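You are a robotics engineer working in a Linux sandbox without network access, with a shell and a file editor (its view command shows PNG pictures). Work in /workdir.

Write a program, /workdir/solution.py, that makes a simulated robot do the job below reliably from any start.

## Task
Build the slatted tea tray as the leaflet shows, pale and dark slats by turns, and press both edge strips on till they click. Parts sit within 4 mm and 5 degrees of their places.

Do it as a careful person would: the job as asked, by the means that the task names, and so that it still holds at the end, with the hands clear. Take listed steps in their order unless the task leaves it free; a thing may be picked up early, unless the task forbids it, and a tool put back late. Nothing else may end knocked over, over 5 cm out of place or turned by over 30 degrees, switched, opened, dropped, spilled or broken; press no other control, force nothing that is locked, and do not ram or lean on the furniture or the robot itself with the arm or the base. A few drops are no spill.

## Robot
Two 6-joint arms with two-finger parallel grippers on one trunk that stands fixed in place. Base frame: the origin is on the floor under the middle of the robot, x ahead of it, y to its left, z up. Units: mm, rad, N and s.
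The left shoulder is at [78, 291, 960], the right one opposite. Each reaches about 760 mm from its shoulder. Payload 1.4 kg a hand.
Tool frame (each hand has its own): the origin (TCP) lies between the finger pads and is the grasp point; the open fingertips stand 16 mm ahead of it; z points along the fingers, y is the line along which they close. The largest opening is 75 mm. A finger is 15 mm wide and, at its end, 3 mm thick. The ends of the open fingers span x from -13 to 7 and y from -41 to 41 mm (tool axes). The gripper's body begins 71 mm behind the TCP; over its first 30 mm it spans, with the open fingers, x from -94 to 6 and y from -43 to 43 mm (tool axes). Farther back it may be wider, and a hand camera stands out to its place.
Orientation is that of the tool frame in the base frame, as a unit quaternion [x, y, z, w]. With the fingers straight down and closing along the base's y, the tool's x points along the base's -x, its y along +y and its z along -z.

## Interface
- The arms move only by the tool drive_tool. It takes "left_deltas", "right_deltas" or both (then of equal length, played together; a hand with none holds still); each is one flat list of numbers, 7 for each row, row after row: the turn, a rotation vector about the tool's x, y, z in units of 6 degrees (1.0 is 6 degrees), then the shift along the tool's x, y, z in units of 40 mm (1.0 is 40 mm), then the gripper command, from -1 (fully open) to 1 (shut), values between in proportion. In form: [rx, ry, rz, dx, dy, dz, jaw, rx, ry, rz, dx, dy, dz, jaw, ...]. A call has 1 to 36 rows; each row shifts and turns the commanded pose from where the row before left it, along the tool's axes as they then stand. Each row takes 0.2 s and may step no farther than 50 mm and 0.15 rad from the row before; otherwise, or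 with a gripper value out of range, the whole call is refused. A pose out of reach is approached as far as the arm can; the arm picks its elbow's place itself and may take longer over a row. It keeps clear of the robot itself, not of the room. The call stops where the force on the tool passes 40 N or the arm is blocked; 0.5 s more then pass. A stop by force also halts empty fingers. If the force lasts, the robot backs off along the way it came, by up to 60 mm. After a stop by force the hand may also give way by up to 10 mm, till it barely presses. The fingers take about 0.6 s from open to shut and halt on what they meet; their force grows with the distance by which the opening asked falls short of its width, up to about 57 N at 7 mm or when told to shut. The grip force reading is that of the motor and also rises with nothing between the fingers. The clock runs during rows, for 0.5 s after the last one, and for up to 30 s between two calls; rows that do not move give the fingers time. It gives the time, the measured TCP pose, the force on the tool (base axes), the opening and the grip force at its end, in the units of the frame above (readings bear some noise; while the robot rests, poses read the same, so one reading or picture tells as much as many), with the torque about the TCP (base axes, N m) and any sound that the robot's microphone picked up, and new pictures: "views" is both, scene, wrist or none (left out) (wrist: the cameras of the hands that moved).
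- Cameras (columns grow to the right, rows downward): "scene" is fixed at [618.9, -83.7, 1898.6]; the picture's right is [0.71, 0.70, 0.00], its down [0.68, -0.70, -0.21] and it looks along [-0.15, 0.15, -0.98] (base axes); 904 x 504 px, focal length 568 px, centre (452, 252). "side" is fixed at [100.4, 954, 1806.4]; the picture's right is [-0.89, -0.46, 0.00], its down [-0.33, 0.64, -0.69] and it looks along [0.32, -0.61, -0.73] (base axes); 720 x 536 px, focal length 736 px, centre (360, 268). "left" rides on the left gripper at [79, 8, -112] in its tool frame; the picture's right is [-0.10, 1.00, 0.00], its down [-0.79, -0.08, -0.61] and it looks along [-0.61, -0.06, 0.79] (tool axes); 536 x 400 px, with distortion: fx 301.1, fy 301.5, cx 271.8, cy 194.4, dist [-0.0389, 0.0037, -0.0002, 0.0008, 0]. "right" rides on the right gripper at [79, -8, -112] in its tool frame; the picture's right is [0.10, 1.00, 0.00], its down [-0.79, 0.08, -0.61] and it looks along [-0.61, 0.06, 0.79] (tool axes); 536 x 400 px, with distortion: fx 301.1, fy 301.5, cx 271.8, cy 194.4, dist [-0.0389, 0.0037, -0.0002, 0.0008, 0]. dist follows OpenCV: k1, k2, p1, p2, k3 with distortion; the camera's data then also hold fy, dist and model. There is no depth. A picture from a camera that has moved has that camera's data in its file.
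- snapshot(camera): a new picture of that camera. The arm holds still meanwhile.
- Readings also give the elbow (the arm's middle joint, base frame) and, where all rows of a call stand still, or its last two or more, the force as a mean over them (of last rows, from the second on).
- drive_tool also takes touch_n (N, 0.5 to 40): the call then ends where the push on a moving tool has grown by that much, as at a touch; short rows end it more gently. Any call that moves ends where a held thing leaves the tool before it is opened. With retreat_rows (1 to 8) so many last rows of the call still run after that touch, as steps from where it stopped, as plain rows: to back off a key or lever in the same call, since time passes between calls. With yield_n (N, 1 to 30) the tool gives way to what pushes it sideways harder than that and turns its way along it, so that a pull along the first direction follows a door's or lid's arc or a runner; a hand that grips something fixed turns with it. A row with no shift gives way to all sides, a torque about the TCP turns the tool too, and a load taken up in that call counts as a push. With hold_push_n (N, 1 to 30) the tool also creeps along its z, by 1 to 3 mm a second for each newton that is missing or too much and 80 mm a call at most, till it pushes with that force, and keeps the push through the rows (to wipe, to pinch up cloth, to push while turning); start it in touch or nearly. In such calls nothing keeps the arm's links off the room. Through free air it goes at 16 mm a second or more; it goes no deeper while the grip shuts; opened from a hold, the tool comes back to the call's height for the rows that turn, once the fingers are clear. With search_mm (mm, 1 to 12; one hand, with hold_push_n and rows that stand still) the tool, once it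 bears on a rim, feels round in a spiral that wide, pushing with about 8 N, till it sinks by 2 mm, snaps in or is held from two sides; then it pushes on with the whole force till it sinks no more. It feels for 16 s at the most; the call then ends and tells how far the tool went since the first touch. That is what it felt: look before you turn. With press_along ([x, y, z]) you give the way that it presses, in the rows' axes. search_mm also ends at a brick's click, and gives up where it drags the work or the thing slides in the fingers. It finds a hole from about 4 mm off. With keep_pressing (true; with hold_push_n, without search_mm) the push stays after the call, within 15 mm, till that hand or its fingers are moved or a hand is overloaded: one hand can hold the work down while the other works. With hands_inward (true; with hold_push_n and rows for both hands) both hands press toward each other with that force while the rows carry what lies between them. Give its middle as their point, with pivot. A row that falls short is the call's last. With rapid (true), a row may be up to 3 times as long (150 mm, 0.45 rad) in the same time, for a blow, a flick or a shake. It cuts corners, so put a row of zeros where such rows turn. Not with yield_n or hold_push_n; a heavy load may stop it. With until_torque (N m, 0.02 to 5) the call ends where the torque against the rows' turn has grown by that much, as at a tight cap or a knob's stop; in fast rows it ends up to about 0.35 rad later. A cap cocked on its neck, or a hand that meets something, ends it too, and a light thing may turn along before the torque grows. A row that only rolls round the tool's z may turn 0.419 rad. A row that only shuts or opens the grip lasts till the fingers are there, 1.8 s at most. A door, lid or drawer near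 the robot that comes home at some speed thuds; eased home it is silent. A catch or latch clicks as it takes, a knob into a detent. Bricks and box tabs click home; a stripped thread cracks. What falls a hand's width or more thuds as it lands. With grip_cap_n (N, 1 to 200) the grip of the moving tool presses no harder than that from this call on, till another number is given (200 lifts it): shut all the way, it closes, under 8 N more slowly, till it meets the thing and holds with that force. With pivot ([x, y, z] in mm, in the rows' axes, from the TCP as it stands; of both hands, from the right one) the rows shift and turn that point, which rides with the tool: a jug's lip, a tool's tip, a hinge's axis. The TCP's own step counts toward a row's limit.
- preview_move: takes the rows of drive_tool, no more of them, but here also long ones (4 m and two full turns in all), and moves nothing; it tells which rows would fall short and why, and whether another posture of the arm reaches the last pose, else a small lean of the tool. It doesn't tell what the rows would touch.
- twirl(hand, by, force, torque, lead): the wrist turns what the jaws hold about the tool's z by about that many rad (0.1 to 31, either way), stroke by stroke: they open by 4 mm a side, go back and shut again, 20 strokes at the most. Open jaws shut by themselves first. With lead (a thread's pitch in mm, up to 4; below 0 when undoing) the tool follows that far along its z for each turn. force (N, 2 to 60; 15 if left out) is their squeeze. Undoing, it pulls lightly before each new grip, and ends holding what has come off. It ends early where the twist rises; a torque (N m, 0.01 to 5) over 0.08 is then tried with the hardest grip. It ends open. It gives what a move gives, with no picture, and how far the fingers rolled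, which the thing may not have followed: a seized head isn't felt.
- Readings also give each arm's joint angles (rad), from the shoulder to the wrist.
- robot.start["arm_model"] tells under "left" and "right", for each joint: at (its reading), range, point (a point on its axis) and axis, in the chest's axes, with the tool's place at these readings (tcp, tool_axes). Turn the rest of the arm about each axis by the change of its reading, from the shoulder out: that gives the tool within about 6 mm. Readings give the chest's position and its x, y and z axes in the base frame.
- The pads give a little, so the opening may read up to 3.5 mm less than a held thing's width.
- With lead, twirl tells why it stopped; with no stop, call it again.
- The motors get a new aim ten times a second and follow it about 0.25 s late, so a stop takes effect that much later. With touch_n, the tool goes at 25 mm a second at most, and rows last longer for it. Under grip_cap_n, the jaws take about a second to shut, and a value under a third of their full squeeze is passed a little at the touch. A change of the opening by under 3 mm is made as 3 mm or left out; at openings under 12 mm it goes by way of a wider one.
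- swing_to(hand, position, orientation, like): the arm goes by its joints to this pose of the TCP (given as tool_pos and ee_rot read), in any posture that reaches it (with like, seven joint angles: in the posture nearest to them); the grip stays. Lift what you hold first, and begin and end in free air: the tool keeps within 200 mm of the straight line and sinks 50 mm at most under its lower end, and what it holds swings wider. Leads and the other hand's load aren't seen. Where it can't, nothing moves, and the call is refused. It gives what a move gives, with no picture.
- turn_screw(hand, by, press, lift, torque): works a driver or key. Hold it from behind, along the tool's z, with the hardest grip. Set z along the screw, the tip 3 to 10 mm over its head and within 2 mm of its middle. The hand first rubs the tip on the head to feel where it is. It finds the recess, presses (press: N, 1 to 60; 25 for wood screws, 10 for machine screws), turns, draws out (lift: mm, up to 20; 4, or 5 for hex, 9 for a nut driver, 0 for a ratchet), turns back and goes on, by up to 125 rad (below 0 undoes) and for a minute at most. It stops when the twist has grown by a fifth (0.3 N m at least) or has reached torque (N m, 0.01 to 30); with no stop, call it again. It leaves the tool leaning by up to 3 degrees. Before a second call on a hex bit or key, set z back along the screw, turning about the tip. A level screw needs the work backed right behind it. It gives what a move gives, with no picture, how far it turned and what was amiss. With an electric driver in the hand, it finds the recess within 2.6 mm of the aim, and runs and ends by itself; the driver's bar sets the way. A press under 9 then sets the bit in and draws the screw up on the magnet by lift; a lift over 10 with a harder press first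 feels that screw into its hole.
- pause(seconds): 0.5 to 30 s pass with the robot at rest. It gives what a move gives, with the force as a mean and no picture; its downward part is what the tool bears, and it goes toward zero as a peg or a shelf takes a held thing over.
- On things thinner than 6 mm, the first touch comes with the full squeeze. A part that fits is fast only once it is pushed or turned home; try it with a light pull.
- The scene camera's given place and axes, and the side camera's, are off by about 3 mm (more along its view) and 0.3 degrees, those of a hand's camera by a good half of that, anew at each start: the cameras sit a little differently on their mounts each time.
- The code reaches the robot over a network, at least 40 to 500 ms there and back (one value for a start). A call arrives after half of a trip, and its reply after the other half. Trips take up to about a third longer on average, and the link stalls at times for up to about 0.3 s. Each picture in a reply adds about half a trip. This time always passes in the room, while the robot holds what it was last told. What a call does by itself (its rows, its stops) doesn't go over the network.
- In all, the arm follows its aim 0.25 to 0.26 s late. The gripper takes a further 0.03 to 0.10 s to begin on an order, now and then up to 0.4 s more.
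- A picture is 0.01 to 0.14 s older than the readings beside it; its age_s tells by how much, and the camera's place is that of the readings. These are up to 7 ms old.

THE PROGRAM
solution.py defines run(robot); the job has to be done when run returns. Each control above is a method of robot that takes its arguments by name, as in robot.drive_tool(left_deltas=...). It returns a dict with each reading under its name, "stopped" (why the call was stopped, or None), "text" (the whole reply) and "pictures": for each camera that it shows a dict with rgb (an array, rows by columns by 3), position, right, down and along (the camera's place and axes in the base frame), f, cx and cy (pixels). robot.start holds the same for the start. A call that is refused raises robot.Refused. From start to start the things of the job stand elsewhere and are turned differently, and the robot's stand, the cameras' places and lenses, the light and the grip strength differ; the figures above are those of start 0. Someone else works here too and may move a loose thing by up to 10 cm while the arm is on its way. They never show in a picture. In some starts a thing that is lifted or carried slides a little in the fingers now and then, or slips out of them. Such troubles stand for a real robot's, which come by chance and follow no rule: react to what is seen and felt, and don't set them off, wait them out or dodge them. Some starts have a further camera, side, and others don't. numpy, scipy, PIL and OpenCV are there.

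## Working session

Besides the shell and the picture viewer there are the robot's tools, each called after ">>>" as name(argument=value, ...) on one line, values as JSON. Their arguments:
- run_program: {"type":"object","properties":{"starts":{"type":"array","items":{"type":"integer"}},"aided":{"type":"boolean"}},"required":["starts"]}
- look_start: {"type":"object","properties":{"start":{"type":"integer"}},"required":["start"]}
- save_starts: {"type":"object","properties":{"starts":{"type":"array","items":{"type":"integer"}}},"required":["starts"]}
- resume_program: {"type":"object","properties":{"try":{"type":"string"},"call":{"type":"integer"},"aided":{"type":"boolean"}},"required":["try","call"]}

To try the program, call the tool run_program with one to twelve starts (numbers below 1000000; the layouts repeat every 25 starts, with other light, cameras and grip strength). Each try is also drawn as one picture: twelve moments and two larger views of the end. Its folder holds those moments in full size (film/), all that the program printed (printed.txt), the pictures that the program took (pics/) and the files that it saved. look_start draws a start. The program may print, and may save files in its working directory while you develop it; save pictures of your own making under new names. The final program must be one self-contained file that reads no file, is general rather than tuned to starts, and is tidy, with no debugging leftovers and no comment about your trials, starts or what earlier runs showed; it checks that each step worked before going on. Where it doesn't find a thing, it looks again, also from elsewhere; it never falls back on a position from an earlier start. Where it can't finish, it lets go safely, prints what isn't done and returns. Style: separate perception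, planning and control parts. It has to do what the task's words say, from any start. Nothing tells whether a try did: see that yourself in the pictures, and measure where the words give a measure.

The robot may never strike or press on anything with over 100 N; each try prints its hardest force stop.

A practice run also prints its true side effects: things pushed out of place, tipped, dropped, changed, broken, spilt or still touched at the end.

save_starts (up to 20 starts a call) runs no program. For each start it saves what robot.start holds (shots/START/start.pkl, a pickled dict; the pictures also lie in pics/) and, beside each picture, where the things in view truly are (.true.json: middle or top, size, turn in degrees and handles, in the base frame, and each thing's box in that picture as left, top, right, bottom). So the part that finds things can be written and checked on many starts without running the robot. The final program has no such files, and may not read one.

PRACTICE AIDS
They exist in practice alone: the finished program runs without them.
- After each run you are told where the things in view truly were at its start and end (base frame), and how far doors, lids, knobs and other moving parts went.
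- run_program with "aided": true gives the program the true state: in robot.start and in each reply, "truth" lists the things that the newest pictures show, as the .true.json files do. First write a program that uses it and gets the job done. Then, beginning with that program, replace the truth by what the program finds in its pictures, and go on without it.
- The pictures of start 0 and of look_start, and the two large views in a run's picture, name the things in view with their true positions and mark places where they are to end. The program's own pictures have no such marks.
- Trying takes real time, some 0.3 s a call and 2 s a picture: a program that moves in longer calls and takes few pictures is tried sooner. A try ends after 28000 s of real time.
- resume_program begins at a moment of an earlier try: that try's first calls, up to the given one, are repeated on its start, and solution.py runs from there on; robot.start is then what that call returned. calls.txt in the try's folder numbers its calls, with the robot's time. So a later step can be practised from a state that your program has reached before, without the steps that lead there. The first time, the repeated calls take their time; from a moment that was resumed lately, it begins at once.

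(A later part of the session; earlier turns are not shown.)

```bash
cd /workdir; cat src/a_head.py src/b_models.py src/d_survey.py
```

```text
"""Builds the slatted tea tray with two arms.

Parts of this file: geometry, the kit's and the robot's models, perception, planning, control
and the job itself. Lengths are in mm and poses are 4 x 4 matrices in the base frame.
"""
import functools
import itertools
from dataclasses import dataclass

import cv2
import numpy as np
from scipy.spatial import ConvexHull
from scipy.spatial.transform import Rotation

# ======================================================================================
# Geometry
# ======================================================================================

DEG = np.pi / 180
UP = np.array([0.0, 0.0, 1.0])


def rotation(vector):
    return cv2.Rodrigues(np.asarray(vector, float))[0]


def rotation_vector(matrix):
    return Rotation.from_matrix(matrix).as_rotvec()


def pose(position=(0, 0, 0), axes=None):
    matrix = np.eye(4)
    matrix[:3, 3] = position
    if axes is not None:
        matrix[:3, :3] = axes
    return matrix


def flat_pose(x, y, z, yaw=0.0):
    return pose((x, y, z), rotation((0, 0, yaw)))


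def inverse(matrix):
    return pose(-matrix[:3, :3].T @ matrix[:3, 3], matrix[:3, :3].T)


def transform(matrix, points):
    return np.asarray(points) @ matrix[:3, :3].T + matrix[:3, 3]


def step_pose(step):
    """The pose for six numbers: a shift and a rotation vector."""
    return pose(step[:3], rotation(step[3:]))


def step_between(start, end):
    """The shift and rotation vector from one pose to another, in the first one's axes."""
    relative = inverse(start) @ end
    return np.r_[relative[:3, 3], rotation_vector(relative[:3, :3])]


def shifted(matrix, shift):
    return pose(matrix[:3, 3] + shift, matrix[:3, :3])


def blend(start, end, share):
    return start @ step_pose(step_between(start, end) * share)


def yaw_of(matrix):
    return np.arctan2(matrix[1, 0], matrix[0, 0])


def wrap(angle, period=2 * np.pi):
    return (angle + period / 2) % period - period / 2


def unit(vectors):
    return vectors / np.maximum(np.linalg.norm(vectors, axis=-1, keepdims=True), 1e-9)


def spread(shift, turn_deg):
    """Six standard deviations, from those of the shift and of the turn."""
    return np.r_[np.ones(3) * shift, np.ones(3) * turn_deg * DEG]


class Solid:
    """A convex piece of one material."""

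    def __init__(self, corners, material):
        self.corners = np.asarray(corners, float)
        self.material = material
        self.hull = ConvexHull(self.corners)
        self.planes = np.unique(np.round(self.hull.equations, 5) + 0.0, axis=0)

    def depth(self, points):
        """Roughly how far the points lie outside; below zero inside."""
        return (points @ self.planes[:, :3].T + self.planes[:, 3]).max(axis=-1)

    def edges(self):
        """Each edge's two ends and the normals of its two faces."""
        normals = self.hull.equations[:, :3]
        for face, corners in enumerate(self.hull.simplices):
            for k, other in enumerate(self.hull.neighbors[face]):
                if face < other and normals[face] @ normals[other] < 0.999:
                    start, end = self.corners[np.delete(corners, k)]
                    yield start, end, normals[face], normals[other]

    def hit(self, origin, rays):
        """Where rays from one origin enter (inf for a miss), and the normal there."""
        slope = rays @ self.planes[:, :3].T
        slope[np.abs(slope) < 1e-9] = 1e-9
        reach = -(self.planes[:, :3] @ origin + self.planes[:, 3]) / slope
        entries = np.where(slope < 0, reach, -np.inf)
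        face, entry = entries.argmax(axis=1), entries.max(axis=1)
        leave = np.where(slope > 0, reach, np.inf).min(axis=1)
        return np.where((entry < leave) & (entry > 0), entry, np.inf), self.planes[face, :3]


def box(xs, ys, zs, material):
    return Solid(list(itertools.product(xs, ys, zs)), material)


def ring(x, y, z, radius, count):
    angles = (np.arange(count) + 0.5) * 2 * np.pi / count
    return np.c_[x + radius * np.cos(angles), y + radius * np.sin(angles), np.full(count, z)]


class Shape:
    """A union of solids, with points along its edges that can be sought in pictures."""

    def __init__(self, solids, spacing=None):
        self.solids = solids
        corners = np.vstack([solid.corners for solid in solids])
        self.low, self.high = corners.min(axis=0), corners.max(axis=0)
        self.bounds = box(*zip(self.low - 0.1, self.high + 0.1), None)
        self.points = np.zeros((0, 3))
        if spacing:
            self._sample_edges(spacing)

    def _sample_edges(self, spacing):
        found = []
        for solid in self.solids:
            for start, end, first, second in solid.edges():
                length = np.linalg.norm(end - start)
                if length < 1.0:
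                    continue
                count = int(np.ceil(length / spacing))
                along = (end - start) / length
                points = start + np.outer((np.arange(count) + 0.5) / count, end - start)
                bare = np.ones(count, bool)
                for normal, other in ((first, second), (second, first)):
                    probes = points + 0.1 * (normal - unit(other - normal * (other @ normal)))
                    for neighbour in self.solids:
                        if neighbour is not solid and neighbour.material == solid.material:
                            bare &= neighbour.depth(probes) > 0
                found += [np.r_[point, along * length / count, first, second] for point in points[bare]]
        found = np.array(found)
        self.points, self.tangents, self.first_faces, self.second_faces = np.split(found, 4, axis=1)

    def depth(self, points):
        return np.min([solid.depth(points) for solid in self.solids], axis=0)


# ======================================================================================
# Models of the kit. A part's origin is the middle of its underside, x runs along it.
# ======================================================================================

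TABLE, PALE, DARK, WALNUT, BLACK, BRASS, HOLE, OTHER = range(8)
COLOURS = np.array([(215, 207, 185), (222, 178, 108), (140, 85, 58), (112, 74, 62), (52, 52, 57),
                    (165, 122, 35), (35, 22, 16), (58, 58, 58)], float)
SIDES = (-1, 1)

TABLE_Z = 740.0
FEET_Z, FLOOR_Z, POCKET_Z, WALL_Z, PEG_Z = 3.2, 12.0, 35.5, 60.6, 70.2
HALF_LENGTH, HALF_WIDTH, INNER_X, INNER_Y = 150.0, 91.0, 136.4, 71.2
POCKET_Y, POCKET_HALF, POCKET_END = 40.0, 6.7, 144.4
PEG_X, PEG_Y = 120.0, 76.0
NOTCH_PITCH, NOTCH_HALF, NOTCH_Z = 37.0, 12.6, 12.8


def both_ways(half):
    return -half, half


def frame_shape():
    solids = [box(both_ways(HALF_LENGTH), both_ways(HALF_WIDTH), (FEET_Z, FLOOR_Z), WALNUT)]
    inner, outer = POCKET_Y - POCKET_HALF, POCKET_Y + POCKET_HALF
    for side in SIDES:
        solids += [box(both_ways(HALF_LENGTH), (side * INNER_Y, side * HALF_WIDTH), (FLOOR_Z, WALL_Z), WALNUT),
                   box((side * INNER_X, side * HALF_LENGTH), both_ways(INNER_Y), (FLOOR_Z, POCKET_Z), WALNUT),
                   box((side * POCKET_END, side * HALF_LENGTH), both_ways(INNER_Y), (POCKET_Z, WALL_Z), WALNUT)]
        solids += [box((side * INNER_X, side * POCKET_END), span, (POCKET_Z, WALL_Z), WALNUT)
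                   for span in ((-INNER_Y, -outer), both_ways(inner), (outer, INNER_Y))]
        for end in SIDES:
            rings = [ring(end * PEG_X, side * PEG_Y, z, radius, 8)
                     for z, radius in ((WALL_Z, 3.0), (WALL_Z + 6.5, 3.0), (PEG_Z, 1.5))]
            solids.append(Solid(np.vstack(rings), BRASS))
    return Shape(solids, 4.0)


def pan_shape():
    """A black tub with a rib for a handle. Only its outer edges show."""
    corners = [(end * (134 - inset - a), side * (69 - inset - b), z) for end in SIDES for side in SIDES
               for inset, z in ((5, 0), (-0.2, 21.5)) for a, b in ((0, 7), (2, 2), (7, 0))]
    return Shape([Solid(corners, BLACK)], 4.0)


def bearer_shape():
    solids = [box(both_ways(143), both_ways(6), (0, NOTCH_Z), PALE)]
    for tooth in range(-4, 4):
        start, end = tooth * NOTCH_PITCH + NOTCH_HALF, (tooth + 1) * NOTCH_PITCH - NOTCH_HALF
        foot = (start if tooth > -4 else -143, end if tooth < 3 else 143)
        top = (start + 1.8 if tooth > -4 else -143, end - 1.8 if tooth < 3 else 143)
        solids.append(Solid([(x, side * 6, z) for side in SIDES
                             for span, z in ((foot, NOTCH_Z), (foot, 18), (top, 20.3)) for x in span], PALE))
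    return Shape(solids, 3.0)


def slat_shape(material):
    return Shape([box(both_ways(69.5), both_ways(12), (0, 12), material)], 3.0)


def strip_shape():
    holes = [Solid(np.vstack([ring(end * PEG_X, 0, z, 3.8, 10) for z in (-0.05, 12.05)]), HOLE) for end in SIDES]
    return Shape([box(both_ways(HALF_LENGTH), both_ways(15), (0, 12), WALNUT)] + holes, 4.0)


@dataclass(eq=False)
class Kind:
    """One sort of part: its shape, how it is held and where it goes in the frame."""

    name: str
    shape: Shape
    count: int
    grip_width: float = 0.0
    grip_range: float = 0.0     # how far from the middle it may be held
    tips_z: float = 0.5         # of the fingertips over its underside
    most_pitch: float = 30 * DEG
    bearing: float = 0.0        # from its middle to the two points that have to find their way in
    entry_z: float = WALL_Z     # of its underside in the frame, where these may catch
    end_room: float = 2.4       # how far it may be shifted lengthwise to let one end in first
    rest_z: float = 0.0         # over its place, where it lies when let go
    leeway: float = 3.7         # how much higher it may seem, and still be in
    places: tuple = ()

    @property
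    def size(self):
        return self.shape.high - self.shape.low

    @property
    def material(self):
        return self.shape.solids[0].material


def slat_kind(name, material, notches):
    places = tuple(flat_pose(notch * NOTCH_PITCH, 0, POCKET_Z + NOTCH_Z, 90 * DEG) for notch in notches)
    return Kind(name, slat_shape(material), len(places), 24, 20, bearing=69.5, places=places)


FRAME = Kind("frame", frame_shape(), 1)
PAN = Kind("drip pan", pan_shape(), 1, 10, 24, tips_z=3, most_pitch=35 * DEG, bearing=134, entry_z=WALL_Z - 19.5,
           leeway=19, places=(flat_pose(0, 0, FLOOR_Z),))
BEARER = Kind("bearer", bearer_shape(), 2, 12, 56, bearing=143, end_room=2.0, leeway=7,
              places=tuple(flat_pose(0, side * POCKET_Y, POCKET_Z) for side in SIDES))
PALE_SLAT = slat_kind("pale slat", PALE, (-3, -1, 1, 3))
DARK_SLAT = slat_kind("dark slat", DARK, (-2, 0, 2))
STRIP = Kind("edge strip", strip_shape(), 2, 30, 60, bearing=PEG_X, entry_z=PEG_Z, end_room=0, rest_z=1.2, leeway=4,
             places=tuple(flat_pose(0, side * PEG_Y, WALL_Z) for side in SIDES))
KINDS = (FRAME, PAN, STRIP, BEARER, PALE_SLAT, DARK_SLAT)
LEAFLET_ORDER = (PAN, BEARER, PALE_SLAT, DARK_SLAT, STRIP)


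# ======================================================================================
# Models of the hand, in the tool frame
# ======================================================================================

TIP = np.array([0.0, 0.0, 16.0])
TRUNK_REACH = (190.0, 230.0)        # a hand's camera meets the trunk within this x and y
FINGER_SECTIONS = ((16, -8, 7, 3), (-15, -26, 7, 7.5), (-55, -54, 7, 23), (-72, -66, 7, 23))


def finger_shape(side, margin):
    """A finger whose pad lies in the plane y = 0. A section is its z, back, front and thickness."""
    rims = [[(x, side * y, z + margin) for x in (back - margin, front + margin) for y in (-margin, thick + margin)]
            for z, back, front, thick in FINGER_SECTIONS]
    return Shape([Solid(lower + upper, OTHER) for lower, upper in zip(rims, rims[1:])])


FINGERS = {side: finger_shape(side, 1.2) for side in SIDES}
PALM = Shape([box((-95, 8), both_ways(44), (-105, -62), OTHER), box((-78, -10), both_ways(34), (-200, -105), OTHER)])
CAMERA_MOUNT = Shape([box((62, 108), both_ways(24), (-146, -103), OTHER),
                      box((-10, 80), both_ways(14), (-160, -128), OTHER)])


BODY_POINTS = np.array([*itertools.product(np.linspace(-94, 8, 6), np.linspace(-43, 43, 5), (-71, -101)),
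                        *((x, y, z) for x, z in ((68, -120), (90, -104), (108, -127)) for y in (-20, 0, 20))])


@functools.lru_cache(None)
def hand_points(opening):
    """Points all over the hand's surface, to test its clearance."""
    rims = np.array([[(x, side * (opening / 2 + y), z) for side in SIDES for x in np.linspace(back, front, 4)
                      for y in (0, thick)] for z, back, front, thick in FINGER_SECTIONS])
    return np.vstack([np.linspace(lower, upper, 5).reshape(-1, 3) for lower, upper in zip(rims, rims[1:])]
                     + [BODY_POINTS])


DOWN = np.diag([-1.0, 1.0, -1.0])


def hand_axes(yaw, pitch=0.0, roll=0.0):
    """Fingers down and closing across the yaw; the pitch leans them along it, the roll to its left."""
    return rotation((0, 0, yaw)) @ rotation((roll, 0, 0)) @ rotation((0, -pitch, 0)) @ DOWN


def hand_angles(axes):
    yaw, roll, back = Rotation.from_matrix(axes @ DOWN).as_euler("ZXY")
    return yaw, -back, roll


# ======================================================================================
# Perception: finding parts, and free room, in a picture of the whole table
# ======================================================================================

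CELL = 3.0
GRID = np.stack(np.meshgrid(np.arange(220, 920, CELL), np.arange(-680, 760, CELL), indexing="ij"), axis=-1)


def cells_of(points):
    """Row and column in the table's grid."""
    cells = np.rint((np.asarray(points)[..., :2] - GRID[0, 0]) / CELL).astype(int)
    return tuple(np.moveaxis(np.clip(cells, 0, np.array(GRID.shape[:2]) - 1), -1, 0))


def fill_hull(points):
    mask = np.zeros(GRID.shape[:2], np.uint8)
    corners = np.rint((points[:, 1::-1] - GRID[0, 0, ::-1]) / CELL * 16).astype(np.int32)
    return cv2.fillConvexPoly(mask, cv2.convexHull(corners), 1, shift=4) > 0


def distance_inside(mask):
    """How far each cell lies from the mask's border, in mm."""
    return (cv2.distanceTransform(mask.astype(np.uint8), cv2.DIST_L2, 5) - 0.5) * CELL


def grown(mask, margin):
    return distance_inside(~mask) <= margin


def ramp(values, low, high):
    return np.clip((values - low) / (high - low), 0, 1)


def template(size, yaw, smear):
    """Averaging kernels for a rectangle's inside, surround and ends. Its height smears it sideways."""
    half = np.ceil((np.hypot(*size[:2]) / 2 + np.linalg.norm(smear) + 20) / CELL)
    cells = np.dstack(np.mgrid[-half:half + 1, -half:half + 1]) * CELL
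    beyond = np.array([np.abs((cells + share * smear) @ rotation((0, 0, yaw))[:2, :2]) - size[:2] / 2
                       for share in (-0.5, 0, 0.5)])
    outside = beyond.max(axis=-1).min(axis=0)
    kernels = (ramp(outside, 0.5, -2.5) * ramp(outside, -30, -27), ramp(outside, 1.5, 4.5) * ramp(outside, 11, 8),
               ramp(outside, 4, 7) * ramp(outside, 20, 17) * ramp(beyond[1, ..., 1], 0.5, -2.5))
    return [(kernel / kernel.sum()).astype(np.float32) for kernel in kernels]


class TopView:
    """A picture laid out on the table's grid and sorted into materials.

    Given the bodies on the table, it takes the table's colour from between them, as a close view needs.
    """

    LEAST_SCORE = 0.6

    def __init__(self, view, bodies=()):
        self.view = view
        cells = np.dstack([GRID, np.full(GRID.shape[:2], TABLE_Z)])
        self.open = view.cast(cells.reshape(-1, 3), [])[0].reshape(GRID.shape[:2]) > 0.98
        sample = np.all(np.abs(GRID - (520, 30)) < (210, 480), axis=-1)
        if bodies:
            sample = view.ground & ~grown(np.any([self.silhouette(body, 0.0) for body in bodies], axis=0), 4)
        self.table_colour = self._table_colour(sample)
        self.bare = self.materials(0.0)[TABLE] > 0.5

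    def _colours(self, height):
        pixels = self.view.project(np.dstack([GRID, np.full(GRID.shape[:2], TABLE_Z + height)]))
        return self.view.colours(pixels) + 4.0, self.view.contains(pixels) & self.open

    def _table_colour(self, sample):
        """The bare table's colour in each cell, as the light falls."""
        colours, seen = self._colours(0.0)
        logs = np.log(colours)
        middle = seen & sample
        if middle.sum() < 150:
            return COLOURS[TABLE]
        usual = np.median(logs[middle & (logs[..., 2] >= np.percentile(logs[middle][:, 2], 45))], axis=0)
        x, y = ((GRID - GRID[middle].mean(axis=0)) / 400).transpose(2, 0, 1)
        terms, light = np.stack([np.ones_like(x), x, y, y * y], axis=-1), 0.0
        for tolerance in (0.25, 0.15, 0.12):
            miss = logs - usual - light
            alike = middle & (np.maximum(np.abs(miss[..., 1]), 2.5 * np.abs(miss[..., 0] - miss[..., 2])) < tolerance)
            known = terms[alike]
            light = terms @ np.linalg.solve(known.T @ known + 5 * np.eye(4), known.T @ (logs[alike] - usual))
        return np.exp(usual + np.clip(light, -0.5, 0.5))

    def materials(self, height):
        """For each material, how much each cell looks like it at this height over the table."""
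        colours, seen = self._colours(height)
        red, light, blue = np.log(colours / self.table_colour).astype(np.float32).transpose(2, 0, 1)
        redder, yellower = cv2.medianBlur(red - light, 3), cv2.medianBlur(light - blue, 3)
        dim = seen * ramp(light, -0.25, -0.45)
        brown = dim * ramp(redder, 0.04, 0.1) * ramp(redder - yellower, 0.0, 0.07)
        return {TABLE: seen * ramp(light, -0.6, -0.45) * ramp(np.abs(yellower - 0.02), 0.085, 0.055)
                * ramp(redder, 0.09, 0.05),
                PALE: seen * ramp(yellower, 0.08, 0.18) * ramp(yellower - redder, -0.03, 0.04),
                DARK: brown * ramp(redder, 0.14, 0.24), WALNUT: brown,
                BLACK: dim * ramp(yellower, 0.0, -0.05) * ramp(redder, 0.06, 0.02)}

    def silhouette(self, body, height):
        """The cells that a body covers in the picture."""
        origin = self.view.node.pose[:3, 3]
        corners = [solid.corners for solid in body.shape.solids if solid.material != BRASS]
        rays = transform(body.pose, np.vstack(corners)) - origin
        return fill_hull(origin + rays * ((TABLE_Z + height - origin[2]) / np.minimum(rays[:, 2:], -1.0)))

    def shows_gone(self, body):
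        """Whether there is bare table where the body should show."""
        return distance_inside(self.silhouette(body, 0.0) & self.bare).max() > 7

    def lengthwise_miss(self, body, material, others):
        """How far along its length a lying body's colour lies from where the body is thought to be."""
        half, _, height = body.shape.high
        shifts = np.arange(-108, 109, CELL)
        along = np.arange(shifts[0] - half, shifts[-1] + half, CELL)
        line, maps = cells_of(transform(body.pose, np.outer(along, (1, 0, 0)))), self.materials(height)
        hidden = np.any([grown(self.silhouette(other, height), 4) for other in others] + [~self.view.ground], axis=0)
        end_faces = self.silhouette(body, height)[line] & (np.abs(along) > half)
        gains = (maps[material] - 2 * maps[TABLE])[line] * ~(hidden[line] | end_faces)
        scores = (np.abs(along - shifts[:, None]) < half) @ gains - 0.3 * np.abs(shifts) / CELL
        return shifts[scores.argmax()]

    def table_top(self):
        """The cells within the table's outline."""
        core = distance_inside(self.bare) > 8
        _, labels, stats, _ = cv2.connectedComponentsWithStats(core.astype(np.uint8))
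        pieces = np.flatnonzero(stats[1:, cv2.CC_STAT_AREA] > 0.15 * stats[1:, cv2.CC_STAT_AREA].max()) + 1
        return np.pad(fill_hull(GRID[self.bare & grown(np.isin(labels, pieces), 12)])[1:-1, 1:-1], 1)

    def find(self, kind, count, known, table, materials):
        """The likeliest poses for so many parts of a kind, away from the bodies already known."""
        height = min(kind.size[2], WALL_Z)
        maps = self.materials(height / 2)
        taken = np.zeros(GRID.shape[:2], bool)
        for body in known:
            taken |= self.silhouette(body, height / 2)
        alike = (np.max([maps[material] for material in materials], axis=0) * ~taken).astype(np.float32)
        inside = alike + np.float32(0.4) * taken
        around = (np.maximum(maps[TABLE], 0.7 * taken) * table + 0.7 * ~table * (1 - inside)).astype(np.float32)
        sight = np.array([520, 30, TABLE_Z]) - self.view.node.pose[:3, 3]
        smear = sight[:2] / sight[2] * height * (height > 30)
        yaws = np.linspace(0, np.pi, int(kind.size[0] / 4), endpoint=False)
        scores = np.array([sum(weight * cv2.filter2D(image, -1, kernel) for weight, image, kernel in
                               zip((1, 1, -0.6), (inside, around, alike * table), template(kind.size, yaw, smear))) - 1
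                           for yaw in yaws])
        scores *= distance_inside(table) > 6
        found = []
        while len(found) < count and scores.max() > self.LEAST_SCORE:
            turn, row, column = np.unravel_index(scores.argmax(), scores.shape)
            found.append(flat_pose(*GRID[row, column], TABLE_Z, yaws[turn]))
            scores *= ~grown(fill_hull(transform(found[-1], kind.shape.bounds.corners)), 9)
        return found
```

```bash
cd /workdir; cat src/f_world.py src/h_control.py
```

```text
# ======================================================================================
# Perception: what is known of the parts and the hands
# ======================================================================================

LOST, LOOSE, HELD, SEATED = "lost", "loose", "held", "seated"


def lying(shift, turn_deg):
    """The spread of a part that lies flat."""
    return spread((shift, shift, 0.05), (0.02, 0.02, turn_deg))


USUAL_SPREAD = {LOOSE: lying(0.8, 0.5), HELD: spread((0.4, 0.1, 0.3), (0.2, 0.4, 0.1)),
                SEATED: spread((0.6, 0.4, 0.3), (0.4, 0.2, 0.2))}
NEW_GRIP_SPREAD = spread((1.2, 1.2, 0.8), (1.0, 1.0, 0.6))
NEW_SEAT_SPREAD = spread((1.5, 1.0, 2.0), (1.5, 1.0, 0.7))
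SLID_GRIP_SPREAD = spread((4.0, 0.3, 4.0), (0.6, 4.0, 0.3))


class Part(Body):
    def __init__(self, kind):
        super().__init__(kind.shape, Node(pose()))
        self.kind, self.state, self.sigma = kind, LOST, None
        self.place = None           # its number among the kind's places, once it is seated
        self.match = None           # the share of its edges found in the last look, if it was in view
        self.maybe_unmoved = False  # it is lost, but no picture has shown it gone
        self.confirmed = False      # it was seen in its place after it was let go
        self.clicked = False

    def put(self, state, where, sigma, parent=None):
        self.state, self.sigma, self.node.parent = state, sigma, parent
        self.node.expect(where if parent is None else inverse(parent.pose) @ where, sigma)

    def lose(self):
        """It is no longer known where the part is; its pose is where it was last."""
        self.maybe_unmoved, self.place = self.state == LOOSE, None
        self.put(LOST, self.pose, None)

    def footprint(self, where=None):
        return fill_hull(transform(self.pose if where is None else where, self.shape.bounds.corners))


class Hand:
    def __init__(self, name, start):
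        self.name, self.side = name, 1 if name == "left" else -1
        self.kinematics = Kinematics(start["arm_model"][name], np.array(start["chest position"]))
        reading = self.reading_in(start)
        self.calibration = Calibration(self.kinematics, reading)
        self.opening = start[name + "_opening"]
        self.node = Node(reading)
        self.mount = inverse(reading) @ camera_pose(start["pictures"][name])
        self.camera = Node(self.mount, parent=self.node)
        self.load, self.first_grip, self.grip_is_new = None, None, False

    def reading_in(self, reply):
        return pose(reply[self.name + "_tool_pos"], Rotation.from_quat(reply[self.name + "_ee_rot"]).as_matrix())

    def note(self, reading):
        self.calibration.follow(reading)
        self.node.local = self.calibration.true_pose(reading)

    @property
    def reading(self):
        return self.calibration.reading

    @property
    def pose(self):
        return self.node.pose

    def take_load(self, part):
        """The fingers have shut on a part, which they centre and square."""
        held = inverse(self.pose) @ part.pose
        along, across = unit(held[:3, 0] * (1, 0, 1)), np.array([0, np.sign(held[1, 1]), 0])
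        held = pose(held[:3, 3] * (1, 0, 1), np.c_[along, across, np.cross(along, across)])
        part.put(HELD, self.pose @ held, NEW_GRIP_SPREAD, self.node)
        self.load, self.first_grip, self.grip_is_new = part, inverse(held), True

    def laying(self, where):
        """The tool's pose that lays the load at a pose. If it has tilted in the fingers, the table rights it."""
        tool = where @ self.first_grip
        return shifted(tool, (where - tool @ self.load.node.local)[:3, 3] * (1, 1, 0))

    def drop_load(self):
        self.load.lose()
        self.load = None

    def _move_tool(self, shift):
        """The fingers lie by this shift from where they were thought to, as seen from the camera."""
        for node in [self.camera] + ([self.load.node] if self.load else []):
            node.local = pose(-shift) @ node.local
        self.calibration.move_tool(shift)
        self.note(self.reading)

    def centre_on_load(self):
        """A held part lies midway between the pads, which tells how far aside the camera truly sits."""
        aside = inverse(self.load.node.local)[1, 3] * -self.load.node.local[1, 1]
        self._move_tool(np.array([0, 0.6 * aside, 0]))
        self.grip_is_new = False

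    def outline(self):
        """Points all over the hand and its load, in the tool frame."""
        if not self.load:
            return hand_points(0)
        points = np.vstack([self.load.shape.bounds.corners, self.load.shape.points[::7]])
        return np.vstack([hand_points(0), transform(self.load.node.local, points)])

    def tips_height(self):
        return transform(self.pose, hand_points(0))[:, 2].min() - TABLE_Z

    def tips_on_table(self):
        """The fingertips touch the table, which tells how far ahead of the camera they truly are."""
        self._move_tool(np.array([0, 0, 0.6 * np.clip(self.tips_height() + 0.7, -3, 3)]))

    def room(self, tool):
        """How much the arm has to spare at a true pose: in reach, and between its camera and the trunk."""
        reading = self.calibration.reading_for(tool, 2)
        from_trunk = np.max(np.abs((reading @ self.mount)[:2, 3]) - TRUNK_REACH)
        return min(self.kinematics.solve(reading)[1], from_trunk)


class World:
    LEAST_POINTS = 14
    GOOD_MATCH = 0.55

    def __init__(self, start):
        self.hands = [Hand(name, start) for name in ("left", "right")]
        self.parts = [Part(kind) for kind in KINDS for _ in range(kind.count)]
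        self.frame = self.parts[0]
        self.cameras = {name: Node(camera_pose(picture), spread((3, 3, 5), 0.3))
                        for name, picture in start["pictures"].items() if name in ("scene", "side")}
        self.overview = self.table = self.ground = None
        self.foreign = np.ones(GRID.shape[:2], bool)

    def those(self, state, kind=None):
        return [part for part in self.parts if part.state == state and kind in (None, part.kind)]

    def known(self):
        unknown = (LOST, SEATED) if self.frame.state == LOST else (LOST,)
        return [part for part in self.parts if part.state not in unknown]

    def _screens(self, viewer):
        return [body for hand in self.hands for body in hand_bodies(hand.node, hand.opening, hand is viewer)]

    def fixed_view(self, name, picture):
        return View(picture, self.cameras[name], self._screens(None), self.ground)

    def hand_view(self, hand, picture):
        return View(picture, hand.camera, self._screens(hand), self.ground)

    def free_distance(self, ignore=(), reserved=False):
        """For each cell of the table, the distance to the nearest thing on it or reserved cell."""
        taken = self.foreign | reserved
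        for part in self.those(LOOSE):
            if part not in ignore:
                taken |= part.footprint()
        for part in self.those(LOST):
            taken |= grown(part.footprint(), 60)
        return distance_inside(~taken)

    def survey(self, views):
        """Notes which parts the views show gone, and then seeks all lost parts in them."""
        for view in views if self.known() else ():
            top = self._aligned(view)
            for part in self.parts:
                if (part.state == LOOSE or part.state == LOST and part.maybe_unmoved) and top.shows_gone(part):
                    part.lose()
                    part.maybe_unmoved = False
        self.seek(views)

    def seek(self, views):
        for view in views:
            if view.node is self.cameras["scene"]:
                self.overview = TopView(view)
                self.table = self.overview.table_top() if self.table is None else self.table
            if self.those(LOST):
                self._find_lost(self._aligned(view))
            self._map_table()

    def _aligned(self, view):
        """The view from above, with a fixed camera's place corrected by the parts that are known."""
        if view.node.parent is None:
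            fit([view], self.known(), self.known(), [view.node], ((9, 6), (4, 2)))
        return TopView(view)

    def _find_lost(self, top):
        fresh = []
        for kind in KINDS:
            lost = self.those(LOST, kind)
            materials = (WALNUT, PALE, BLACK) if kind is FRAME and self.those(SEATED) else (kind.material,)
            found = top.find(kind, len(lost), self.known(), self.table, materials) if lost else ()
            for part, where in zip(lost, found):
                yaw = yaw_of(part.pose) + wrap(yaw_of(where) - yaw_of(part.pose), np.pi)
                part.put(LOOSE, flat_pose(*where[:3, 3], yaw), lying(5, 3))
                fresh.append(part)
        if fresh:
            fit([top.view], self.known(), self.known(), [part.node for part in fresh], ((6, 4), (3, 2)))
        for part in fresh:
            part.sigma = lying(2, 1.5)

    def _map_table(self):
        """What the last overview shows on the table besides the kit's parts is foreign."""
        top = self.overview
        explained = np.any([grown(top.silhouette(part, 0.0), 12) for part in self.known()] + [top.bare], axis=0)
        self.foreign &= grown(distance_inside(~explained & (distance_inside(self.table) > 12)) > 5, 8)
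        self.ground = (distance_inside(self.table) > 6) & ~self.foreign

    def trust_unmoved(self):
        """Parts that are found nowhere else, and that no view shows gone, still lie where they lay."""
        for part in self.those(LOST):
            if part.maybe_unmoved:
                part.put(LOOSE, part.pose, lying(3, 2))

    def look(self, pictures, lengthwise=None):
        """Fits the hands and the parts to the hand cameras' pictures. Tells whether they fitted."""
        parts = self.known()
        before = {part: part.node.local for part in parts}
        for part in parts:
            part.node.expect(part.node.local, part.sigma)
        views = {hand: self.hand_view(hand, picture) for hand, picture in pictures.items()}
        for hand in views:
            hand.calibration.expect(hand.node)
        for hand, view in views.items():
            self._aim_roughly(hand, view)
        nodes = [hand.node for hand in views] + [part.node for part in parts]
        outlines = fit(views.values(), parts, parts, nodes, ((10, 6), (4, 2.5)))
        if lengthwise:
            reach = 48 if lengthwise.state == LOOSE else 16
            shift = length_search(lengthwise, [each for each in outlines if each.body is lengthwise], reach)
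            if shift:
                lengthwise.node.expect(lengthwise.node.local @ pose((shift, 0, 0)), lengthwise.sigma)
        for hand in views:
            if hand.load:
                self._follow_slide(hand.load, views.values())
        outlines = fit(views.values(), parts, parts, nodes, ((2.5, 2),))
        return self._accept(views, outlines, before)

    def _follow_slide(self, part, views):
        """Moves a held part in the plane of the pads, if the pictures clearly fit better that way."""
        node = part.node
        prior, grip = node.mean, node.local

        def trial(start, sigma, reaches):
            node.expect(start, sigma)
            outlines = fit(views, [part], self.known(), [node], reaches)
            return self._match(outlines) or 0.0, support_of(outlines)[0], node.local

        match, found, _ = trial(grip, part.sigma, ((2,),))
        pads, trials = pose(TIP * 0.7), []
        for turn, out in itertools.product(sorted(range(-28, 29, 4), key=abs), (0, 6)) if match < 0.7 else ():
            start = pads @ step_pose(np.array([0, 0, out, 0, turn * DEG, 0])) @ inverse(pads) @ grip
            trials.append(trial(start, SLID_GRIP_SPREAD, ((12, 8), (5, 2))))
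        trials = [each for each in trials if each[1] > found]
        best, _, slid = max(trials, key=lambda each: each[0], default=(0.0, 0.0, None))
        if best > max(match + 0.15, self.GOOD_MATCH):
            node.expect(slid, NEW_GRIP_SPREAD)
        else:
            node.expect(prior, part.sigma)
            node.local = grip

    def _aim_roughly(self, hand, view):
        """Turns a hand whose pose is still vague till the picture roughly fits."""
        sigma = np.sqrt(np.diag(hand.node.covariance))
        reach = min(2.5 * np.hypot(sigma[:3].max() / 170, sigma[3:].max()), 10 * DEG)
        parts = self.known()
        outlines = outlines_of([view], [part for part in parts if part.state != HELD], parts)
        if reach > 2 * DEG and sum(map(len, outlines)) > self.LEAST_POINTS:
            steps = int(min(2.5 * sigma[3:].max() / (2 * DEG), 3))
            turn = slide_search(view, outlines, reach, np.arange(-steps, steps + 1) * 2 * DEG)
            hand.node.local = hand.camera.pose @ turn @ inverse(hand.camera.local)

    def _match(self, outlines):
        found, count = support_of(outlines)
        return found / count if count >= self.LEAST_POINTS else None

    def _accept(self, views, outlines, before):
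        """Keeps what fitted well; the other parts go back to where they were thought to be before."""
        fitted = True
        for hand, view in views.items():
            match = self._match([each for each in outlines if each.view is view and each.body.state != HELD])
            if match is not None and match > 0.45:
                hand.calibration.learn(hand.node)
            else:
                hand.node.local, fitted = hand.node.mean, False
        for part in self.known():
            own = [outline for outline in outlines if part.node in outline.body.node.chain()]
            part.match = self._match(own)
            if part.state == HELD and part.match is not None:
                part.match = max(part.match, np.divide(*support_of(own, by_length=True)))
            if fitted and self.sees(part):
                seen = np.sqrt(np.diag(part.node.covariance))
                part.sigma = np.maximum(seen, USUAL_SPREAD[part.state])
            else:
                part.node.local = before[part]
        for hand in views:
            if fitted and hand.load and hand.grip_is_new and self.sees(hand.load):
                hand.centre_on_load()
        return fitted

    def sees(self, part):
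        return part.match is not None and part.match > self.GOOD_MATCH


# ======================================================================================
# Control: moving one arm
# ======================================================================================

class Mishap(Exception):
    """A step did not turn out as it should."""


class Impasse(Exception):
    """The job cannot go on."""


def eased(count):
    """Shares of a way, for a move that starts and ends gently."""
    shares = np.arange(1, count + 1) / count
    return shares * shares * (3 - 2 * shares)


def miss_between(actual, wanted):
    """The shift and the turn, in base axes, from one pose to another."""
    return np.r_[wanted[:3, 3] - actual[:3, 3], rotation_vector(wanted[:3, :3] @ actual[:3, :3].T)]


def nudged(matrix, miss):
    return pose(matrix[:3, 3] + miss[:3], rotation(miss[3:]) @ matrix[:3, :3])


class Arm:
    """Moves a hand to true poses. The trim makes up for what friction and load keep it short by."""

    LEAST_ROOM, CALM_ROOM = 2.5, 7.0    # of reach; a nearly straight arm sways

    def __init__(self, robot, world, hand):
        self.robot, self.world, self.hand = robot, world, hand
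        self.command, self.trim, self.jaw = hand.reading, np.zeros(6), -1.0
        self.force, self.heard, self.overstretched = np.zeros(3), "", False

    def drive(self, commands, rests=0):
        """Sends the commanded pose through these, and then rests so many rows."""
        rows = []
        for command in commands:
            step = step_between(self.command, command)
            count = int(max(np.linalg.norm(step[:3]) / 46, np.linalg.norm(step[3:]) / 0.14)) + 1
            for _ in range(count):
                step = step_between(self.command, command) / count
                rows.append([*step[3:] / (6 * DEG), *step[:3] / 40, self.jaw])
                self.command, count = self.command @ step_pose(step), count - 1
        rows += [[0] * 6 + [self.jaw]] * rests
        self.heard = ""
        for first in range(0, len(rows), 36):
            deltas = [float(number) for row in rows[first:first + 36] for number in row]
            self._call(self.robot.drive_tool, **{self.hand.name + "_deltas": deltas}, views="none")
            if self.overstretched:
                raise Mishap(f"the {self.hand.name} elbow has passed through straight")

    def _call(self, control, **arguments):
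        """Uses a control of the robot, takes in its readings, and raises a mishap if anything is amiss."""
        hand = self.hand
        try:
            reply = control(**arguments)
        except self.robot.Refused as refusal:
            self.command = hand.reading
            raise Mishap(f"{hand.name} arm: {refusal}") from refusal
        hand.note(hand.reading_in(reply))
        self.overstretched = reply[hand.name + "_joint angles"][3] < hand.kinematics.straight_elbow - 2 * DEG
        hand.opening, self.force = reply[hand.name + "_opening"], np.array(reply[hand.name + "_wrist_force"])
        self.heard += str(reply.get("heard") or "")
        trouble = reply["stopped"] or ("out of reach" if "out of reach" in reply["text"] else None)
        if trouble:
            self.command, self.trim = hand.reading, np.zeros(6)
        if hand.load and ("left the tool" in reply["text"] or hand.opening < hand.load.kind.grip_width - 5):
            trouble = f"the {hand.load.kind.name} slipped out"
            hand.drop_load()
        if trouble:
            raise Mishap(f"{hand.name} arm: {trouble}")

    def set_opening(self, opening):
        """The fingers go there with the next move."""
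        self.jaw = float(np.clip(1 - opening / 37.5, -1, 1))

    def open_to(self, opening):
        self.set_opening(opening)
        self.drive([], rests=3)

    def _reachable(self, command, room=LEAST_ROOM):
        command = self.hand.kinematics.within_reach(command, room)
        if command is None:
            raise Mishap(f"the {self.hand.name} arm cannot reach")
        return command

    def _command_for(self, tool, room=LEAST_ROOM):
        return self._reachable(nudged(self.hand.calibration.reading_for(tool), self.trim), room)

    def _line(self, start, end, pace):
        step = step_between(start, end)
        count = int(np.ceil(max(np.linalg.norm(step[:3]) / pace, np.linalg.norm(step[3:]) / 0.06, 1)))
        return [self._reachable(blend(start, end, share)) for share in eased(count + (count > 1))]

    def slide(self, tool, pace=12.0, rests=0, room=LEAST_ROOM):
        """Goes in a straight line, at so many mm a row."""
        self.drive(self._line(self.command, self._command_for(tool, room), pace), rests)

    def _raised(self, tool, floor=CLEAR_Z):
        """The pose, lifted if need be till the hand and its load are over a height."""
        return shifted(tool, max(0, floor - transform(tool, self.hand.outline())[:, 2].min()) * UP)

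    def rise(self):
        self.slide(self._raised(self.hand.pose), pace=16)

    def _way_to(self, tool, floor):
        """Commands that rise over a height, swing round the arm's base, and come down toward a pose."""
        kinematics, calibration = self.hand.kinematics, self.hand.calibration
        lifted, commands = self._raised(self.hand.pose, floor), []
        if lifted[2, 3] > self.hand.pose[2, 3] + 4:
            commands = self._line(self.command, self._command_for(lifted), 16)
        over, goal = (self._reachable(calibration.reading_for(self._raised(tool, z)), self.CALM_ROOM)
                      for z in (floor, CLEAR_Z))
        start, end = kinematics.polar(commands[-1] if commands else self.command), kinematics.polar(over)
        way = np.abs(end - start)
        count = int(max(np.linalg.norm(way[:3] * (500, 1, 1)) / 28, np.linalg.norm(way[3:]) / 0.085)) + 3
        commands += [self._reachable(kinematics.from_polar(*(start + share * (end - start))), self.CALM_ROOM)
                     for share in eased(count)]
        return commands + (self._line(over, goal, 16) if over[2, 3] > goal[2, 3] + 1 else [])

    def _brushes_foreign_things(self, commands):
        outline = self.hand.outline()
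        points = np.vstack([transform(self.hand.calibration.true_pose(command), outline) for command in commands])
        return grown(self.world.foreign, 12)[cells_of(points[points[:, 2] < HIGH_Z])].any()

    def travel(self, tool):
        """Goes over to a pose, or to over it if it lies low; by a high way if other things stand near."""
        commands = self._way_to(tool, CLEAR_Z)
        if self._brushes_foreign_things(commands):
            commands = self._way_to(tool, HIGH_Z)
        self.trim = np.zeros(6)
        self.drive(commands, rests=1)
        miss = miss_between(self.hand.reading, self.command)
        if np.linalg.norm(miss[:3]) > 11 or np.linalg.norm(miss[3:]) > 2 * DEG:
            self.command = self.hand.reading

    def settle(self, tool, shift=1.0, turn=0.4 * DEG, tries=4, upright=2.0, gain=0.8):
        """Trims the command till the hand is at the pose. Height and tilt count less by upright."""
        for attempt in range(tries + 1):
            miss = miss_between(self.hand.pose, tool)
            weighed = miss / (1, 1, upright, upright, upright, 1)
            if np.linalg.norm(weighed[:3]) < shift and np.linalg.norm(weighed[3:]) < turn:
                return True
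            if attempt < tries:
                self.drive(self._line(self.command, self._reachable(nudged(self.command, gain * miss)), 10))
                self.trim = miss_between(self.hand.calibration.reading_for(tool), self.command)
        return False

    @property
    def lag(self):
        """How far the hand stands over its command."""
        return self.hand.reading[2, 3] - self.command[2, 3]

    def steer(self, tool):
        """Trims toward a pose that lies no higher than the hand, without ever drawing the command up."""
        miss = 0.7 * miss_between(self.hand.pose, tool)
        miss[2] = min(miss[2] * 1.2, 0)
        self.drive(self._line(self.command, self._reachable(nudged(self.command, miss)), 5))
        self.trim = miss_between(self.hand.reading, self.command)
        self.trim[2] = np.clip(self.trim[2], -4.5, -2)

    def follow(self, tools):
        """Goes through these poses, one a row."""
        self.drive([self._command_for(tool) for tool in tools])

    def ease(self):
        """Takes the push off a hand that has been lowered onto something."""
        self.drive([shifted(self.command, max(0, self.lag - 4) * UP)])

    def relax(self):
        """Brings the command back to where the hand is, so that it stops pushing."""
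        self.trim = np.zeros(6)
        self.drive(self._line(self.command, self.hand.reading, 10))

    def _swing(self, goal):
        self._call(self.robot.swing_to, hand=self.hand.name, position=goal[:3, 3].tolist(),
                   orientation=Rotation.from_matrix(goal[:3, :3]).as_quat().tolist())
        self.command = self.hand.reading

    def bend_elbow(self):
        """An overstretched elbow has to come back when the hand rises with its wrist bent to the stop."""
        kinematics = self.hand.kinematics
        self._swing(self._reachable(shifted(self.hand.reading, 120 * UP), 30))
        if self.overstretched:
            self._swing(kinematics.from_polar(kinematics.polar(self.hand.reading)[0], 400, 960, 0))

    def picture(self):
        """A picture of the hand's camera, once the arm is still."""
        hand = self.hand
        for _ in range(4):
            picture = self.robot.snapshot(camera=hand.name)["pictures"][hand.name]
            reading = camera_pose(picture) @ inverse(hand.mount)
            moved = np.linalg.norm((reading - hand.reading)[:3, 3])
            hand.note(reading)
            if moved < 1.0:
                break
        return picture
```

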